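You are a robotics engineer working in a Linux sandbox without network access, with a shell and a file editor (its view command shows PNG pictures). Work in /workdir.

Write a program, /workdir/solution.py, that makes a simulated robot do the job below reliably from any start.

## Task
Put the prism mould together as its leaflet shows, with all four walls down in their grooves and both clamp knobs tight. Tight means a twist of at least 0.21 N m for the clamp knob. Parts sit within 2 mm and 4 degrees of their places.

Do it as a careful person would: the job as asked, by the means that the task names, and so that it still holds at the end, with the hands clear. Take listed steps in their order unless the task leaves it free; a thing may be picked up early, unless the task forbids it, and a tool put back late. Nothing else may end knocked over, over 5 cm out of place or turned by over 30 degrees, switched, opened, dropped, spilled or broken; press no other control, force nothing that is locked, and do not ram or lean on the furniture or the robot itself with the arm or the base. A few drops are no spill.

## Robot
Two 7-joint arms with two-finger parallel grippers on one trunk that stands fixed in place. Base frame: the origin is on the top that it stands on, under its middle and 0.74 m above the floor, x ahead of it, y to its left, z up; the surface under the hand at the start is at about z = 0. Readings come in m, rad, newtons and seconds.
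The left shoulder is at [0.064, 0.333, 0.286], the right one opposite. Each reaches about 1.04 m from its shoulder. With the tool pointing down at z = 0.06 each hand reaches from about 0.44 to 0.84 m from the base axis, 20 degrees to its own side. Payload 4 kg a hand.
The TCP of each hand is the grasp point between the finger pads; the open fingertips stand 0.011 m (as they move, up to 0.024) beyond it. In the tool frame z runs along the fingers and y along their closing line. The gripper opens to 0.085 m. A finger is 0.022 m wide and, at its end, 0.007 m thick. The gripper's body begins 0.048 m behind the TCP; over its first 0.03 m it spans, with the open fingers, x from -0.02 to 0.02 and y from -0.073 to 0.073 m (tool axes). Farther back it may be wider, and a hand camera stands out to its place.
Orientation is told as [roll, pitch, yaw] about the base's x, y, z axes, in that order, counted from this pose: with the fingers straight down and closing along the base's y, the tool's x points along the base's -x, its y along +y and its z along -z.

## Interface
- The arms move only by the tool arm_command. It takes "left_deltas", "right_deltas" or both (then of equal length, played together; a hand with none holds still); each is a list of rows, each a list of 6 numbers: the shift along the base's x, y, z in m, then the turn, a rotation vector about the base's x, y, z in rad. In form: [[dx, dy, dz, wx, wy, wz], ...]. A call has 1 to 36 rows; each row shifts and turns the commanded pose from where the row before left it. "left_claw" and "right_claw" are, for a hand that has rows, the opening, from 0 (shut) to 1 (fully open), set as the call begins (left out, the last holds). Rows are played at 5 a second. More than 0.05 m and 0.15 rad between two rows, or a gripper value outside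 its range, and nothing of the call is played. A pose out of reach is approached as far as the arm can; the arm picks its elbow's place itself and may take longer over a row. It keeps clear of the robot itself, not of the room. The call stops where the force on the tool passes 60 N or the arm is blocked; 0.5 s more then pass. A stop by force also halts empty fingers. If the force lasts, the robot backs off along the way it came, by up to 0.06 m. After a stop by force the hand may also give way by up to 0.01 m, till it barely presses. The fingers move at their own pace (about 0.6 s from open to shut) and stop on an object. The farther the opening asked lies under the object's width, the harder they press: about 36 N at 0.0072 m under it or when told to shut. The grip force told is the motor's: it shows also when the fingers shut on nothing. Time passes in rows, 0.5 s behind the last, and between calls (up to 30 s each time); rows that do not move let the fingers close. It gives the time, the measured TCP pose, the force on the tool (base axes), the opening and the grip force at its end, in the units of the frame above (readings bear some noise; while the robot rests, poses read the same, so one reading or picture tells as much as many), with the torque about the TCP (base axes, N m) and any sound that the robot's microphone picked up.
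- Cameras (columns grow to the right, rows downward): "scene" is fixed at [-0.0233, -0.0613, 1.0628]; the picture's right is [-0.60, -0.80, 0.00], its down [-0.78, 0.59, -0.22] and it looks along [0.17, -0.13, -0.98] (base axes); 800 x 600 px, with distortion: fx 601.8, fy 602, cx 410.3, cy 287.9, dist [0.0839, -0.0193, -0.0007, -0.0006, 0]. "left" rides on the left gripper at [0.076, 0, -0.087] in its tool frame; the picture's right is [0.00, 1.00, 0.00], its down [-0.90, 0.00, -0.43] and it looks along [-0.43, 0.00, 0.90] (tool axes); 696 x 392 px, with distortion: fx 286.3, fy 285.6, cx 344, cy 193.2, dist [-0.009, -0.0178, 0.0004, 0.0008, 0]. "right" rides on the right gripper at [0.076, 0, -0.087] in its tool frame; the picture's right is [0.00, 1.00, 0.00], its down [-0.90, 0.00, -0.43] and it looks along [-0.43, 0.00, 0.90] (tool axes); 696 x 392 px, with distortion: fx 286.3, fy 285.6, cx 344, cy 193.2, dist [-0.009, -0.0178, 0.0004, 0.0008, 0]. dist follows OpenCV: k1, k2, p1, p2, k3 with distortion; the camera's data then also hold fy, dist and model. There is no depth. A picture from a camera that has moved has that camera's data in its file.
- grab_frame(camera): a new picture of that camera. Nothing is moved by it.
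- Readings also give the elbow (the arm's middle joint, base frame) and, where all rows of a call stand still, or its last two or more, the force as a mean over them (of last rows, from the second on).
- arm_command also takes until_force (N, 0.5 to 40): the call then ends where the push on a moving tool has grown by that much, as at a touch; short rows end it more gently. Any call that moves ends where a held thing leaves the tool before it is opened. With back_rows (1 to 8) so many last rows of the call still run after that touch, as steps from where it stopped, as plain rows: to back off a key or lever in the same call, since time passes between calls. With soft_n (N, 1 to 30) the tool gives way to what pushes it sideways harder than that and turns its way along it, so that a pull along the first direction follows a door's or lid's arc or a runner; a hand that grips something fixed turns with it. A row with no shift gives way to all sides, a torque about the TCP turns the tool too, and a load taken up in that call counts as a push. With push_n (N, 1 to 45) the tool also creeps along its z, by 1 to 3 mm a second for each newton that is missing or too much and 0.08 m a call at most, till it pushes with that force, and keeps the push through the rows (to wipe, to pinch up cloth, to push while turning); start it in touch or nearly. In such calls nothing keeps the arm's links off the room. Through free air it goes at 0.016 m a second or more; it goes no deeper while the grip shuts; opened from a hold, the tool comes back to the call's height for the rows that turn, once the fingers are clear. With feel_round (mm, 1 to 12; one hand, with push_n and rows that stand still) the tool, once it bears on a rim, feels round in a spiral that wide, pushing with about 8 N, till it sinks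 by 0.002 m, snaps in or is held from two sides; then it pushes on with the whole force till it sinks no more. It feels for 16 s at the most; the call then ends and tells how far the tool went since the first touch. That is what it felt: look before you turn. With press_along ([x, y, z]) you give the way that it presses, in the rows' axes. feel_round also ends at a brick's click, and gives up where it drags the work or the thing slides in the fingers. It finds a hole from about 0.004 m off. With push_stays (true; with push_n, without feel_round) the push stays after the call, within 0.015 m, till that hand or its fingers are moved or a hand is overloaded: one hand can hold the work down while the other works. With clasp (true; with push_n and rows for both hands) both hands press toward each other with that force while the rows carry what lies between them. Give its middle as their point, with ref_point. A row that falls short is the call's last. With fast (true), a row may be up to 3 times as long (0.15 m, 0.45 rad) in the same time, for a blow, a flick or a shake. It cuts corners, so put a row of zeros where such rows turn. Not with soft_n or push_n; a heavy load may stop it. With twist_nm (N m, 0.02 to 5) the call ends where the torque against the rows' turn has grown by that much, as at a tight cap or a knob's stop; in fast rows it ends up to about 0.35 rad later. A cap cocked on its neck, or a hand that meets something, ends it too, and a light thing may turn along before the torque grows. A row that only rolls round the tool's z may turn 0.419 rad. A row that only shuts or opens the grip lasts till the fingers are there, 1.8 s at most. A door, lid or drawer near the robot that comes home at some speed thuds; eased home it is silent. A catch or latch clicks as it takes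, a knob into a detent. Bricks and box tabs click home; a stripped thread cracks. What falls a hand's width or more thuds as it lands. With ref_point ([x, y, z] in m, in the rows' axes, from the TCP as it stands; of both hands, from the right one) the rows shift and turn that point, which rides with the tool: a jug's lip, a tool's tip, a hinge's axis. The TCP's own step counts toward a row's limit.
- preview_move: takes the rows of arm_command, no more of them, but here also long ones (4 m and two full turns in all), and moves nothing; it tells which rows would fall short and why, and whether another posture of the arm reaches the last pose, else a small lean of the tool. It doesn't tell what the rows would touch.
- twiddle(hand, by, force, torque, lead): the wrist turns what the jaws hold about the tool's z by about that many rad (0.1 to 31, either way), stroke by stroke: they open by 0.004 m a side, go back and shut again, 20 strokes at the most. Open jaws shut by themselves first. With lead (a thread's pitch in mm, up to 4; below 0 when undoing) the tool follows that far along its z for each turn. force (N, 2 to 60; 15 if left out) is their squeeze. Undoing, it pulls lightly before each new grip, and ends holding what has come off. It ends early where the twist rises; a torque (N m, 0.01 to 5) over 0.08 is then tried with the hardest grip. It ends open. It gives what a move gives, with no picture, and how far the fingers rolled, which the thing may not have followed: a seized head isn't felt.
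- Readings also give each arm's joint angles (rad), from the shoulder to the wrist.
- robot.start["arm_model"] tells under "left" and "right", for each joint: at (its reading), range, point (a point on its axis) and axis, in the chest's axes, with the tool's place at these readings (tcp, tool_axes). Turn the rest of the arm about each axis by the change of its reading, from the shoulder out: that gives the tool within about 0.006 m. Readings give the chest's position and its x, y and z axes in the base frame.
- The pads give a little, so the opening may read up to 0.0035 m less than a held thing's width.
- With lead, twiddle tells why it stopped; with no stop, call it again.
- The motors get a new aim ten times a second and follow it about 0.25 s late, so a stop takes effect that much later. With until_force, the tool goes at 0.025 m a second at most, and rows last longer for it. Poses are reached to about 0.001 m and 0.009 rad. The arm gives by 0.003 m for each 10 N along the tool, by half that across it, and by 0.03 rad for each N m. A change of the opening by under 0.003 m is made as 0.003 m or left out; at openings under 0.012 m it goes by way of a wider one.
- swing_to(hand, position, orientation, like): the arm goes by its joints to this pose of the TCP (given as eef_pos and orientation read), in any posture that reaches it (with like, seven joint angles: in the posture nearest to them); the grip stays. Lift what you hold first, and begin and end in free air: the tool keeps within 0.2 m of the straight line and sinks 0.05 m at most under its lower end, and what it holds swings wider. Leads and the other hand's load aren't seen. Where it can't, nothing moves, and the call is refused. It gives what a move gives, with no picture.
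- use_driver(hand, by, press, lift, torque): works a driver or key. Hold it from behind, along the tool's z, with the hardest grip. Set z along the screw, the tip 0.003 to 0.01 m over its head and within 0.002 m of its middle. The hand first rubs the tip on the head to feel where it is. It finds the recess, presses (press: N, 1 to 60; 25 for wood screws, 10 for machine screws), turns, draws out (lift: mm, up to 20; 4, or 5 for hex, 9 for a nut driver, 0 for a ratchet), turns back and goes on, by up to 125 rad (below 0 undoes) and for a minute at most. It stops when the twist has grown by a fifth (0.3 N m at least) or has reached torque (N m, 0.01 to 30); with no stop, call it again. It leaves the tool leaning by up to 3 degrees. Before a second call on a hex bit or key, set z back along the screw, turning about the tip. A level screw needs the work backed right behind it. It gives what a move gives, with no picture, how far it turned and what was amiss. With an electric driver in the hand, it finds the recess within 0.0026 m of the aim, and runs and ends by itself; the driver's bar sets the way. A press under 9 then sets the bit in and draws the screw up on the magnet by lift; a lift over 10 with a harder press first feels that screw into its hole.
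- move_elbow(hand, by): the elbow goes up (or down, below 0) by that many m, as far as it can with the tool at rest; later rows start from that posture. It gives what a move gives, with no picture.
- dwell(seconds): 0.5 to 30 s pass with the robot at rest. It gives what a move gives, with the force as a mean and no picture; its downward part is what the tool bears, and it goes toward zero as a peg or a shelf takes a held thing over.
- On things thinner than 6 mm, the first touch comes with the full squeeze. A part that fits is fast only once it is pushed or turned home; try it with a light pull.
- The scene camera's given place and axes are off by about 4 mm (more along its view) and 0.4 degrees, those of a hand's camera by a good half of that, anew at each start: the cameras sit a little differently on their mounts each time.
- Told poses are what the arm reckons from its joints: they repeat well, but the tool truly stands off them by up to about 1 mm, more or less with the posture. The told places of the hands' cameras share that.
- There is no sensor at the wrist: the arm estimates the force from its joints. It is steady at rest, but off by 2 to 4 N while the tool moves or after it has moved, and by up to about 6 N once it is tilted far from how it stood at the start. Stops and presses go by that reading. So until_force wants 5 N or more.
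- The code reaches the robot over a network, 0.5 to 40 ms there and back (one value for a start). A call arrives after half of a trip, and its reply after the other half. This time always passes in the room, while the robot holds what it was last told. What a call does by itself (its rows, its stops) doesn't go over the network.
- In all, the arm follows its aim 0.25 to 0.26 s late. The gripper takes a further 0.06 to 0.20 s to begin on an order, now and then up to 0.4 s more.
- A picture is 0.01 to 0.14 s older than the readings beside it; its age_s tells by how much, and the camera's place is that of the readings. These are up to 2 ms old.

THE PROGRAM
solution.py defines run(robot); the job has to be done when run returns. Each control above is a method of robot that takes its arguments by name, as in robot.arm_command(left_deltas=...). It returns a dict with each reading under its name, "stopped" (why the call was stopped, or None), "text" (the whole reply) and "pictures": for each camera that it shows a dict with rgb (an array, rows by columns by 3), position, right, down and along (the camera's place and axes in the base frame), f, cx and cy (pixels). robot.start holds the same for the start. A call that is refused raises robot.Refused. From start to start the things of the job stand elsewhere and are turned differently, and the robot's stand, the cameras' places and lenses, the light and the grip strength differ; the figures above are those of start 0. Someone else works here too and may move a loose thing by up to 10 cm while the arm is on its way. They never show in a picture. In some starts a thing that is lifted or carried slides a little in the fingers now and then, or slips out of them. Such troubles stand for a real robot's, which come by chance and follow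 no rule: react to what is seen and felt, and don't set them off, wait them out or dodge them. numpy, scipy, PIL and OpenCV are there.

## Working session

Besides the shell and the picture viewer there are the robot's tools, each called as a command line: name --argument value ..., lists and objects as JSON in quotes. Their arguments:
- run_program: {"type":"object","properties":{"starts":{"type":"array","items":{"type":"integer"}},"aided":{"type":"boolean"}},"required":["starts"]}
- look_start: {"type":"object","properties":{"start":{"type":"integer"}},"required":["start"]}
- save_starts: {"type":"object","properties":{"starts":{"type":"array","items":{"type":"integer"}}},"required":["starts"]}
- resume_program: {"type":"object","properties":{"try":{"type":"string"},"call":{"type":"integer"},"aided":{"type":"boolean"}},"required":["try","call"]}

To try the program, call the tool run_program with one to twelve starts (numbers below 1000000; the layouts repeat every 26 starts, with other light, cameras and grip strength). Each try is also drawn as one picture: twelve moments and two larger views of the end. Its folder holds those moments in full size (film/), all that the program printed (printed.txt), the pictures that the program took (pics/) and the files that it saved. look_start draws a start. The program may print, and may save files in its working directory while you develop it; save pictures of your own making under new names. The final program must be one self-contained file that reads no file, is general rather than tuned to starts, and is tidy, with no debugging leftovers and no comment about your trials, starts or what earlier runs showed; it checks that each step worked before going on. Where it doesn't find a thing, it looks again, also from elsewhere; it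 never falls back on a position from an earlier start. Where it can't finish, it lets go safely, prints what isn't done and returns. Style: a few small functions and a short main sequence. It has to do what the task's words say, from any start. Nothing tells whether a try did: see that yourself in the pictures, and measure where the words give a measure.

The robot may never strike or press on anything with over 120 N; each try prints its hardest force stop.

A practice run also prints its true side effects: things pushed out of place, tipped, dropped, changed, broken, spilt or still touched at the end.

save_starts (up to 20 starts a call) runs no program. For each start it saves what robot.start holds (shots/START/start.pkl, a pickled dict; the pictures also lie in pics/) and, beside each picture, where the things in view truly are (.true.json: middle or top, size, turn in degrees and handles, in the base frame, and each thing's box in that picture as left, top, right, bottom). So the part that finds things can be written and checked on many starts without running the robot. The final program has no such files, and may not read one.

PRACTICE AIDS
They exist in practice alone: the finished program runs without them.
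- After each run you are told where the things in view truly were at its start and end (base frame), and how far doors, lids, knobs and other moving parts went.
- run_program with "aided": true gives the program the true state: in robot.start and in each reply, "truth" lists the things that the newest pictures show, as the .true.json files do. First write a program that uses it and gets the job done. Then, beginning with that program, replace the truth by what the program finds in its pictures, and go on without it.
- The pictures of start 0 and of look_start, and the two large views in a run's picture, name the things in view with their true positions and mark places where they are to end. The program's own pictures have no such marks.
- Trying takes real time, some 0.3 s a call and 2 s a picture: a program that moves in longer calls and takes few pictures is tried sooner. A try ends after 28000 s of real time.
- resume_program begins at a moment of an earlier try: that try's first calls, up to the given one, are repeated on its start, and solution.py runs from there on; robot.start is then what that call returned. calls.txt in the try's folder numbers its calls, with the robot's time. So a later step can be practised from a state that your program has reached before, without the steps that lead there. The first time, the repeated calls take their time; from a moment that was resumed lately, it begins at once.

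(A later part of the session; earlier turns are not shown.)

```bash
cd /workdir; ls; ls dev src keep; wc -l src/*.py; cat dev/build.sh
```

```text
dev
keep
pics
runs
shots
solution.py
src
start0
dev:
at.py
bad0.pkl
bad1.pkl
build.sh
cal4.pkl
cl.py
data.py
det0.pkl
det1.pkl
dropper.py
drops.py
e.py
e1.py
e2.py
e3.py
e4.py
e5.py
e6.py
e7.py
e8.py
e9.py
ed.py
hack.py
hook.py
jv.py
lg
lib0.py
m1.png
m2.png
m3.png
m4.png
meas.py
meas_in.py
mkhack.sh
mkstate.py
mont.py
o0.txt
o1.txt
p1.py
p2.py
p3.py
p4.py
p5.py
p6.py
p7.py
pics.py
raw.py
replay.py
res.py
routes0.pkl
routes1.pkl
sb
show.py
state.txt
sv.py
t1.py
t10.py
t11.py
t12.py
t13.py
t14.py
t15.py
t16.py
t17.py
t18.py
t19.py
t2.py
t20.py
t21.py
t22.py
t23.py
t24.py
t25.py
t26.py
t27.py
t28.py
t29.py
t3.py
t30.py
t31.py
t32.py
t33.py
t34.py
t35.py
t36.py
t37.py
t38.py
t39.py
t4.py
t40.py
t41.py
t42.py
t43.py
t44.py
t45.py
t46.py
t47.py
t48.py
t49.py
t5.py
t50.py
t51.py
t6.py
t7.py
t8.py
t9.py
topple.py
truth.pkl
vw.py
vz.py

keep:
src025
src028
src032

src:
a_head.py
b_kin.py
c_space.py
d_shapes.py
e_vision.py
f_arm.py
g_cell.py
h_plan.py
i_work.py
   57 src/a_head.py
   70 src/b_kin.py
  123 src/c_space.py
  186 src/d_shapes.py
  278 src/e_vision.py
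  190 src/f_arm.py
  288 src/g_cell.py
  157 src/h_plan.py
  352 src/i_work.py
 1701 total
cd /workdir; cat src/*.py > solution.py; [ "$1" = final ] || cat dev/hook.py >> solution.py; python3 -c "import solution" && wc -l solution.py
```

```bash
cd /workdir; cat src/a_head.py src/b_kin.py src/c_space.py src/d_shapes.py
```

```text
"""Assemble the prism mould: both end plates, the four walls, then the two clamp knobs."""
import contextlib
import copy
import functools
import itertools

import cv2
import numpy as np
from scipy.sparse.csgraph import dijkstra
from scipy.spatial.distance import cdist
from scipy.spatial.transform import Rotation

HANDS = ("left", "right")
X, Y, Z = np.eye(3)
DOWN = np.diag([-1.0, 1.0, -1.0])
OPEN, JAW_PLAY = 0.085, 0.02
PADS, EYE = np.array([0, 0, 0.013]), np.array([0.076, 0, -0.087])
RANDOM = np.random.default_rng(0)


# ---------------------------------------------------------------- rigid motions

def pose(shift=(0, 0, 0), turn=(0, 0, 0)):
    """A 4 x 4 pose from a shift and a rotation vector or matrix."""
    result = np.eye(4)
    result[:3, :3] = turn if np.ndim(turn) == 2 else cv2.Rodrigues(np.array(turn, float))[0]
    result[:3, 3] = shift
    return result


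def inverse(frame):
    return pose(-frame[:3, :3].T @ frame[:3, 3], frame[:3, :3].T)


def apply(frames, points):
    """The points (n x 3) carried by one pose or by each of many."""
    return points @ frames[..., :3, :3].mT + frames[..., None, :3, 3]


def difference(start, end):
    """The shift and the rotation vector, in base axes, that lead from one pose to another."""
    turn = Rotation.from_matrix(end[..., :3, :3] @ np.swapaxes(start[..., :3, :3], -1, -2))
    return np.concatenate([end[..., :3, 3] - start[..., :3, 3], turn.as_rotvec()], -1)


def moved(frame, shift, turn=(0, 0, 0)):
    """The pose shifted, and turned about its own origin, in base axes."""
    return pose(frame[:3, 3] + shift, pose(turn=turn)[:3, :3] @ frame[:3, :3])


def norm(vectors):
    return np.sqrt(np.einsum("...i,...i", vectors, vectors))


def unit(vectors):
    return vectors / (norm(vectors)[..., None] + 1e-12)


# ---------------------------------------------------------------- kinematics

class Chain:
    """Kinematics of one arm, for many postures at a time."""

    def __init__(self, model, chest):
        points = np.array(model["point"] + [model["tcp"]]) + chest
        axes, tool = unit(np.array(model["axis"])), np.array(model["tool_axes"]).T
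        for i, angle in enumerate(model["at"]):
            back = pose(turn=-angle * axes[i])[:3, :3]
            points[i + 1:] = (points[i + 1:] - points[i]) @ back.T + points[i]
            axes[i + 1:], tool = axes[i + 1:] @ back.T, back @ tool
        self.points, self.axes, self.tool = points, axes.round(), tool.round()
        self.low, self.high = np.array(model["range"]).T

    def forward(self, postures):
        """Joint places (with the TCP last), joint axes and tool poses."""
        postures = np.atleast_2d(postures)
        turn = np.tile(np.eye(3), (len(postures), 1, 1))
        places, axes = [np.tile(self.points[0], (len(postures), 1))], []
        for axis, link, angle in zip(self.axes, np.diff(self.points, axis=0), postures.T[..., None, None]):
            cross = np.cross(np.eye(3), axis)
            turn = turn @ (np.eye(3) + np.sin(angle) * cross + (1 - np.cos(angle)) * (cross @ cross))
            axes.append(turn @ axis)
            places.append(places[-1] + turn @ link)
        tools = np.tile(np.eye(4), (len(postures), 1, 1))
        tools[:, :3, :3], tools[:, :3, 3] = turn @ self.tool, places[-1]
        return np.stack(places, 1), np.stack(axes, 1), tools

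    def margin(self, postures):
        """How far each posture is from a joint's end or a stretched elbow."""
        room = np.minimum(postures - self.low, self.high - postures)
        return np.minimum(room.min(-1), 0.4 * postures[..., 3] - 0.06)

    def follow(self, postures, tools, rounds=5):
        """The nearest postures that give these tool poses, and whether they do."""
        for _ in range(rounds):
            places, axes, now = self.forward(postures)
            error = difference(now, tools)
            rates = np.concatenate([np.cross(axes, places[:, 7:] - places[:, :7]), axes], 2)
            step = rates @ np.linalg.solve(rates.mT @ rates + 2e-5 * np.eye(6), error[..., None])
            postures = np.clip(postures + np.clip(step[..., 0], -0.4, 0.4), self.low, self.high)
        return postures, np.abs(error).max(1) < 5e-4

    def solve(self, tools, swivels=np.linspace(-1.6, 1.6, 9)):
        """All postures for these tool poses over the elbow's swivel, with the index of their pose."""
        tools = np.reshape(tools, (-1, 4, 4))
        upper, fore, hand = np.diff(self.points[[1, 3, 5, 7], 2])
        span = tools[:, :3, 3] - hand * tools[:, :3, 2] - [*self.points[0, :2], self.points[1, 2]]
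        bend = np.arccos(np.clip((norm(span) ** 2 - upper ** 2 - fore ** 2) / (2 * upper * fore), -1, 1))
        index = np.repeat(np.flatnonzero((bend > 0.1) & (bend < self.high[3] + 0.02)), len(swivels))
        if not len(index):
            return np.zeros((0, 7)), index
        way, bend = unit(span[index]), bend[index]
        lean = np.arccos(way[:, 2]) - np.arctan2(fore * np.sin(bend), upper + fore * np.cos(bend))
        shoulder = (Rotation.from_rotvec(way * (np.resize(swivels, len(index))[:, None] + 1e-3))
                    * Rotation.from_euler("ZY", np.c_[np.arctan2(way[:, 1], way[:, 0]), lean]))
        elbow = shoulder * Rotation.from_rotvec(bend[:, None] * Y)
        wrist = elbow.inv() * Rotation.from_matrix(tools[index, :3, :3] @ self.tool.T)
        first, last = ([angles, angles * [1, -1, 1] + [np.pi, 0, np.pi]]
                       for angles in (shoulder.as_euler("ZYZ"), wrist.as_euler("ZYZ")))
        postures = np.concatenate([np.c_[a, bend, b] for a in first for b in last]) * self.axes.sum(1)
        postures, index = (postures + np.pi) % (2 * np.pi) - np.pi, np.tile(index, 4)
        near = self.margin(postures) > -0.03
        if not near.any():
            return postures[near], index[near]
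        postures, exact = self.follow(postures[near], tools[index[near]], 4)
        good = exact & (self.margin(postures) > 0.015)
        return postures[good], index[near][good]


# ---------------------------------------------------------------- free space

def box(frame, low, high, radius=0.0):
    """A solid: a box grown by a radius, as rows of [axes, offset, half size, radius]."""
    low, high = np.array(low, float), np.array(high, float)
    return np.c_[inverse(frame @ pose((low + high) / 2))[:3], (high - low) / 2, [radius] * 3]


def rod(start, end, radius):
    span = np.subtract(end, start) + 1e-6
    return box(pose(start, unit(unit(span) + Z) * np.pi), 0 * Z, norm(span) * Z, radius)


def gaps(points, radii, solids, floor=-1.0):
    """The least gap between each set of balls and the solids or a level floor."""
    solids, gap = np.array(solids, np.float32), points[..., 2] - floor
    flat = points.reshape(-1, 3).astype(np.float32).T
    for solid in solids:
        outside = np.maximum(np.abs(solid[:, :3] @ flat + solid[:, 3:4]) - solid[:, 4:5], 0)
        gap = np.minimum(gap, (norm(outside.T) - solid[0, 5]).reshape(gap.shape))
    return (gap - radii).min(-1)


def screened(eyes, points, solids):
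    """Whether a solid stands between the eye and each point."""
    eyes, points = np.broadcast_arrays(eyes, points)
    shape, hit = points.shape[:-1], np.zeros(points.size // 3, bool)
    sight, points = (np.ascontiguousarray(part.reshape(-1, 3).T, np.float32) for part in (eyes - points, points))
    for solid in np.array(solids, np.float32):
        rate = 1 / (solid[:, :3] @ sight + 1e-12)
        middle, half = -rate * (solid[:, :3] @ points + solid[:, 3:4]), np.abs(rate) * (solid[:, 4:5] + solid[:, 5:] - 1e-4)
        hit |= np.maximum((middle - half).max(0), 0) < np.minimum((middle + half).min(0), 1)
    return hit.reshape(shape)


MAST = [rod((0, 0, -0.05), (0, 0, 0.03), 0.054), rod((0, 0, 0.03), (0, 0, 0.085), 0.04),
        box(pose(), (-0.08, -0.028, 0.088), (0.073, 0.028, 0.122)),
        box(pose(), (-0.105, -0.025, 0.099), (-0.055, 0.025, 0.111), 0.017),
        rod((0, 0, 0.11), (-0.165, 0, 0.8), 0.022), rod((-0.15, -0.05, 0.87), (-0.15, 0.05, 0.87), 0.1)]
JOINT_REACH = np.array([0.8, 0.8, 0.5, 0.5, 0.3, 0.3, 0.1])


def fingertip(opening):
    """How far the fingertips stand beyond the TCP."""
    return 0.024 - 0.013 * (max(opening, 0) / OPEN) ** 2.4


def hand_balls(opening):
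    """Balls (x, y, z, radius) in the tool frame that cover the fingers, the gripper and its camera."""
    tip, jaw = fingertip(opening), opening / 2
    side = [(x, jaw + 0.0035, tip - back, 0.004) for x in (-0.0075, 0, 0.0075) for back in (0.0035, 0.011, 0.019)]
    side += [(0, jaw + 0.006, tip - 0.031, 0.011), (0, jaw + 0.013, tip - 0.047, 0.016),
             (0, jaw + 0.017, tip - 0.06, 0.017), (0, jaw / 2 + 0.035, -0.056, 0.019), (0, 0.054, -0.077, 0.021),
             (0, jaw / 2 + 0.012, -0.058, 0.02), (0.083, 0.012, -0.103, 0.028), (0.055, 0.024, -0.155, 0.028)]
    middle = [(0, 0, -0.09, 0.042), (0, 0, -0.12, 0.046), (0, 0, -0.155, 0.046), (0, 0, -0.19, 0.044),
              (0, 0, -0.23, 0.044), (0, 0, -0.27, 0.054), (-0.042, 0, -0.098, 0.025), (0.05, 0, -0.12, 0.026)]
    return np.vstack([side, np.multiply(side, [1, -1, 1, 1]), middle])


def swept(balls):
    """Balls that cover the room which these take up in a full roll of the wrist."""
    rings = np.unique(np.c_[norm(balls[:, :2]), 0 * balls[:, 1], balls[:, 2:]].round(4), axis=0)
    return np.vstack([rings @ pose(turn=k * np.pi / 8 * Z) for k in range(16)])


def link_balls(chain, postures):
    """Centres and radii of balls along the upper arm and the forearm."""
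    shoulder, elbow, wrist = np.moveaxis(chain.forward(postures)[0][:, [1, 3, 5]], 1, 0)
    centres = np.concatenate([np.linspace(shoulder, elbow, 8, axis=1)[:, 3:], np.linspace(elbow, wrist, 7, axis=1)[:, 1:]], 1)
    return centres, np.array([0.056, 0.056, 0.06, 0.068, 0.075, 0.066, 0.056, 0.05, 0.048, 0.054, 0.06])


def postures_between(chain, start, goal, count, spread):
    """Random postures around the way from start to goal, many of them with the arm drawn in and all with the hand hanging."""
    share = np.clip(RANDOM.uniform(-0.2, 1.2, (count, 1)) + RANDOM.normal(0, spread / 2, (count, 7)), 0, 1)
    postures = start + share * (goal - start)
    lean, bend = RANDOM.uniform([-0.7, 1.4], [0.3, 2.3], (count, 2)).T
    drawn_in = np.c_[lean, 0 * lean, bend, 0 * lean, np.pi - lean - bend]
    postures[:, 1:6] += np.minimum(RANDOM.uniform(0, 2.5 * spread, (count, 1)), 1) * (drawn_in - postures[:, 1:6])
    postures += RANDOM.normal([0, -0.5, 0, 0, 0, 0, 0], [1, 1, 1, 1, 1, 1, 2], (count, 7)) * RANDOM.uniform(0, spread, (count, 1))
    return postures[(chain.forward(postures)[2][:, 2, 2] < max(spread - 1, -0.5)) & (chain.margin(postures) > 0.05)]


def open_way(cost, passable, tries):
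    """The nodes of a cheap way from node 0 to node 1 over passable legs, with its corners cut; empty if none is found."""
    for _ in range(tries):
        onward, way = dijkstra(cost, indices=1, return_predecessors=True)[1], [0]
        while onward[way[-1]] >= 0:
            way.append(onward[way[-1]])
        barred = [leg for leg in itertools.pairwise(way) if not passable(*leg)]
        for leg in barred:
            cost[leg] = cost[leg[::-1]] = np.inf
        if not barred:
            break
    if barred or way == [0]:
        return []
    short = [0]
    while short[-1] != 1:
        short.append(next(node for node in way[::-1] if passable(short[-1], node)))
    return short


def route(chain, start, goal, clearance):
    """Postures that lead from start to goal in short free swings (a lazy random road map), or None."""
    ends = np.array([start, goal])
    at_ends = clearance(ends) - 0.002

    def free(postures):
        return clearance(postures) >= np.minimum((at_ends + 0.03 * cdist(postures, ends)).min(1), 0.02)

    def steps(a, b, size):
        return np.linspace(a, b, int(np.abs(b - a) @ JOINT_REACH / size) + 2)[1:]

    for count, spread, power in (60, 0.2, 1), (100, 0.35, 2), (250, 0.5, 3), (500, 0.5, 3), (600, 0.7, 3), (800, 1.0, 3):
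        nodes = postures_between(chain, start, goal, count, spread)
        nodes = np.vstack([ends, nodes[free(nodes)]])
        cost = cdist(nodes, nodes, "minkowski", p=3, w=JOINT_REACH ** (power - 1)) ** power + 0.1 ** power
        way = open_way(cost, functools.cache(lambda a, b: free(steps(nodes[a], nodes[b], 0.025)).all()), 60 * power)
        if way:
            return np.vstack([steps(*leg, 1.6) for leg in itertools.pairwise(nodes[way])])
    return None


# ---------------------------------------------------------------- the things on the table

# Ranges of log brightness and of log yellowness, both counted from those of the table.
MATERIALS = {"table": (-0.35, 0.3, -0.035, 0.045), "steel": (-0.6, 0.6, -0.18, -0.07), "iron": (-0.9, -0.1, -0.19, -0.08),
             "blue": (-2, 0.5, -1, -0.19), "paper": (-0.25, 0.7, -0.14, -0.01), "mortar": (-0.25, 0.4, -0.1, -0.035),
             "print": (-1.2, 0.6, -0.17, -0.02), "wood": (-0.8, 0.2, 0.13, 0.4), "brass": (-2, 0.6, 0.14, 2), "black": (-3, -0.6, -0.2, 0.1)}


class Shape:
    """The model of a kind of thing: solids, points on its edges, coloured spots on its faces.

    Pieces are (material, low corner, high corner) in mm; round pieces are cylinders along z.
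    `rests` are the poses in which the thing can lie on a level top: upright, on its side, overturned, then propped up.
    """

    def __init__(self, name, count, pieces, rests=(pose(),), rounded=False):
        self.name, self.count, self.rests, self.rounded = name, count, np.array(rests), rounded
        self.solids, edges, spots = [], [], []
        for material, *sizes in pieces:
            low, high, *profile = (np.divide(size, 1000) for size in sizes)
            if rounded:
                inner = [0.64, 0.64, 1]
                self.solids += [box(pose(turn=k * np.pi / 6 * Z), low * inner, high * inner) for k in range(3)]
            else:
                self.solids.append(box(pose(), low, high))
            if material is not None:
                edge, spot = (cylinder_marks if rounded else box_marks)(low, high, *profile)
                edges += edge
                spots += [(*place, *normal, list(MATERIALS).index(material)) for place, normal in spot if material]
        self.edges, self.spots = RANDOM.permutation(np.array(edges)), np.array(spots)
        self.body = np.array(pieces[0][1:3]) / 1000
        self.middle = (self.edges[:, 0].min(0) + self.edges[:, 0].max(0)) / 2
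        self.core = (np.linspace(0.05, 1.95, 19)[:, None] * self.middle if rounded
                     else self.body.mean(0) + np.linspace(-0.9, 0.9, 19)[:, None] * self.body[1] * X)

    def outline(self, eyes, count=None):
        """Edge points, their directions, and which of them show from each eye (in the thing's frame)."""
        points, ways, left, right = np.moveaxis(self.edges[:count and count * (1 + 4 * self.rounded)], 1, 0)
        left, right = (eyes.reshape(-1, 3) @ normals.T - (points * normals).sum(1) for normals in (left, right))
        shown = (left * right <= 0).reshape(np.broadcast_shapes(eyes.shape, points.shape)[:-1])
        shown[shown] = ~screened(*(part[shown] for part in np.broadcast_arrays(eyes, points)), self.solids)
        return points, ways, shown


def spaced(length, pitch):
    count = int(np.clip(length / pitch, 1, 50))
    return (np.arange(count) + 0.5) / count


def box_marks(low, high):
    """Edge points (place, direction, no normals) and face spots (place, normal) of a box."""
    size, edges, spots = high - low, [], []
    for a, b, c in (X, Y, Z), (Y, Z, X), (Z, X, Y):
        edges += [(low + size * (t * a + i * b + j * c), a, 0 * a, 0 * a)
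                  for t in spaced(np.sqrt(size @ a), 0.011) for i in (0, 1) for j in (0, 1) if size @ a > 0.002]
        spots += [(low + size * (i * a + s * b + t * c), (2 * i - 1) * a)
                  for i in (0, 1) for s in spaced(size @ b, size.max() / 7) for t in spaced(size @ c, size.max() / 7)
                  if min(size @ b, size @ c) > 0.005]
    return edges, spots


def cylinder_marks(low, high, lobes=0.0, chamfer=1e-4):
    """The same for a cylinder along z with eight lobes; an edge shows where just one of its two facets does."""
    angles = np.linspace(0, 2 * np.pi, 48 if lobes else 24, endpoint=False)
    out = np.c_[np.cos(angles), np.sin(angles), 0 * angles]
    rim = out * (high[0] - lobes * np.cos(8 * angles))[:, None]
    rings = np.array([ring + height * Z for ring, height in zip(
        (0 * rim, rim - chamfer * out, rim, rim, rim - chamfer * out, 0 * rim),
        (low[2], low[2], low[2] + chamfer, high[2] - chamfer, high[2], high[2]))])
    around, along = np.roll(rings, -1, 1) - rings, np.diff(rings, axis=0)
    normals = unit(np.cross(around[1:] + around[:-1], along))
    edges, spots = [], []
    for k in range(len(angles)):
        edges += [(rings[i, k] + around[i, k] / 2, unit(around[i, k]), normals[i - 1, k], normals[i, k]) for i in range(1, 5)]
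        edges += [(rings[2, k] + t * along[2, k], Z, normals[2, k - 1], normals[2, k]) for t in spaced(along[2, k, 2], 0.0025)]
        spots += [(rings[i, k] + t * along[i, k] + lobes * normals[i, k], normals[i, k])
                  for i, t in ((2, 0.2), (2, 0.5), (2, 0.8), (4, 0.5)) if k % (len(angles) // 12) == 0]
    return edges, spots


class Grasps:
    """Ways to hold a part: the tool's pose in the part's frame before and after the pads square it, the width, a cost and a use.

    The use tells whether the part, held so, can be fitted, only be moved, or has to be passed to the other hand.
    """

    def __init__(self, entries, leeway=0.0):
        self.tools, self.squared, self.widths, self.costs, self.uses = (np.array(column) for column in zip(*entries))
        self.hands = np.array([np.vstack([hand_balls(width), hand_balls(width + JAW_PLAY)]) for width in self.widths])
        self.hands[..., 3] -= leeway


class Part(Shape):
    """A shape that is handled, with the turns that leave it the same and the depth over which it goes home.

    A hold is (width, attitude, place between the pads in mm, tilts about the closing line, cost). The first is the one to
    fit the part with, up to a tilt of `slant`; the hand may come to it with one of the `leans` across the part.
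    """

    def __init__(self, *shape, holds, turns, slant, depth, push, proud, leans=(0,), rounded=False):
        super().__init__(*shape, rounded)
        self.turns = pose(self.middle) @ np.array(turns) @ pose(-self.middle)
        self.depth, self.push, self.proud = depth, push, proud
        self.outer = np.vstack([self.edges[:50, 0], *([] if rounded else itertools.product(*self.body.T))])
        entries = []
        for number, (width, attitude, place, tilts, cost) in enumerate(holds):
            offsets, hand = [0] if rounded else [3, -20, 20, -40, 40][number > 0:], hand_balls(width + JAW_PLAY)
            for tilt, offset, lean, flip in itertools.product(tilts, offsets, [0] if number else leans, (0, np.pi)):
                tool = attitude @ pose(turn=flip * Z) @ pose(-offset / 1000 * X)
                tool = tool @ pose(turn=np.radians(tilt if rounded and not flip else -tilt) * Y) @ pose(PADS, DOWN)
                tool, squared = pose(np.divide(place, 1000)) @ [rolled(lean), pose()] @ tool
                if gaps(apply(tool, hand[:, :3]), hand[:, 3], self.solids) > 0.001 and not (lean and flip):
                    fitting = number == 0 and abs(tilt) <= slant and abs(offset) <= 20
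                    end_on = rounded and abs(tool[2, :3] @ unit(EYE - PADS)) > 0.9
                    extra = (offset / 12) ** 2 + 4 * fitting * abs(tilt - tilts[0]) / slant + 3 * end_on + 2.5 * abs(lean) ** 0.5
                    entries.append((tool, squared, width, cost + extra, "fit" if fitting else "pass" if number and not rounded else "move"))
        self.grasps = Grasps(entries)

    def nearest(self, frame, like):
        """Of the poses that show the part the same as this one, the nearest to another."""
        return frame @ self.turns[norm(difference(frame @ self.turns, like)).argmin()]

    def unspun(self, frame, like):
        """The pose, with a round part spun about its axis to match a nearby pose."""
        return frame @ pose(turn=self.rounded * (difference(frame, like)[3:] @ frame[:3, 2]) * Z)


def rolled(degrees, height=0.0):
    return pose(height * Z, np.radians(degrees) * X)


TILTS = (12, 0, -12, -25, 25, -38, 38, -50, 50)
BASE = Shape("base", 1, [("iron", (-130, -100, 0), (130, 100, 10)), ("paper", (-45, -98, 5), (45, -86, 10.3)),
                         *((None, (x - r, y - r, 10), (x + r, y + r, top))
                           for x in (-105, 105) for y, r, top in ((0, 4, 27), (-33, 3, 20), (33, 3, 20)))])
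PLATE = Part("end plate", 2, [("blue", (-88, -22, 0), (88, -14, 40)), ("blue", (-45, -14, 0), (45, 14, 6)),
                              *(("", (max(x - 19.5, -88), -25, 0), (min(x + 19.5, 88), -21.7, 39.8)) for x in range(-100, 101, 50))],
             [pose(), rolled(90, 0.025), rolled(-129.5, 0.0146), rolled(180, 0.04)],
             holds=[(0.011, pose(), (0, -19.5, 32.5), TILTS, 0), (0.04, rolled(90), (0, -23, 20), TILTS, 1),
                    (0.04, rolled(-90), (0, -12, 20), TILTS[:3], 1), (0.006, rolled(-90), (0, 3, 3), TILTS, 1),
                    (0.039, rolled(180), (0, -5.5, 3), TILTS, 1), (0.0557, rolled(129.5), (0, -8, 18), [0], 1)],
             turns=[pose()], slant=38, depth=0.017, push=14, proud=0.0035)
WALL = Part("wall", 4, [("steel", (-82.5, -4.85, 0), (82.5, 4.85, 40))], [pose(), rolled(90, 0.005)],
            holds=[(0.01, pose(), (0, 0, 27), TILTS, 0), (0.04, rolled(90), (0, -6.3, 20), [0], 1)],
            turns=[pose(turn=np.pi * axis) for axis in (0 * Z, Z, X, Y)], slant=38, depth=0.04, push=12, proud=0.008,
            leans=(0, -15, 15, -24, 24, -32, 32))
KNOB = Part("clamp knob", 2, [("black", (-15.1, -15.1, 46), (15.1, 15.1, 62), 0.9, 1.5), ("brass", (-8, -8, 0), (8, 8, 47))],
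            [pose(), rolled(81, 0.008), rolled(180, 0.062), rolled(66, 0.008), rolled(100, 0.025)],
            holds=[(0.031, pose(), (0, 0, 55), (0, 2, 4, 6), 0),
                   *((0.031, pose(turn=lean * Z), (2, 0, 55), (32, 44, 56, 68, 80, 95, 110, 125, 140), 8 * abs(lean))
                     for lean in (0, -0.25, 0.25)),
                   (0.016, pose(), (4, 0, 24), (60, 72, 84, 96), 1),
                   (0.062, pose(turn=np.pi / 2 * Z) @ rolled(90), (5, 0, 31), [0], 3)],
            turns=[pose(turn=k * np.pi / 4 * Z) for k in range(8)], slant=6, depth=0.011, push=6, proud=0.0095, rounded=True)
BLOCK = Shape("peg block", 1, [("wood", (-65, -25, 0), (65, 25, 12)), *((None, (x - 4, -4, 12), (x + 4, 4, 26)) for x in (-35, 35))])
PRISM = Shape("mortar prism", 3, [("mortar", (-80, -20, 0), (80, 20, 40))])
LEAFLET = Shape("leaflet", 1, [("print", (-210, 0, -3), (210, 297, 0)), (None, (-150, 60, -130), (150, 200, -3))], [rolled(62, 0.003)])
SHAPES = LEAFLET, BASE, PLATE, WALL, KNOB, BLOCK, PRISM


class Thing:
    """One thing, where it was last seen."""

    def __init__(self, shape, place):
        self.shape, self.pose = shape, place
        self.score, self.attempts, self.jams, self.fitted, self.turned = 0.0, 0, 0, False, 0.0

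    @property
    def middle(self):
        return apply(self.pose, self.shape.middle[None])[0]

    @property
    def tumbled(self):
        """Whether it is not known to lie flat on the table."""
        return not np.isclose(self.shape.rests[:2, None, 2], (self.pose @ self.shape.turns)[:, 2], atol=0.002).all(-1).any()

    def distance(self, place):
        """The farthest that a point of this part is from where it would be at that place."""
        points = self.shape.core if self.shape.rounded else self.shape.outer
        return norm(apply(place @ self.shape.turns, points) - apply(self.pose, points)).max(1).min()

    @property
    def solids(self):
        return [np.c_[solid[:, :4] @ inverse(self.pose), solid[:, 4:]] for solid in self.shape.solids]
```

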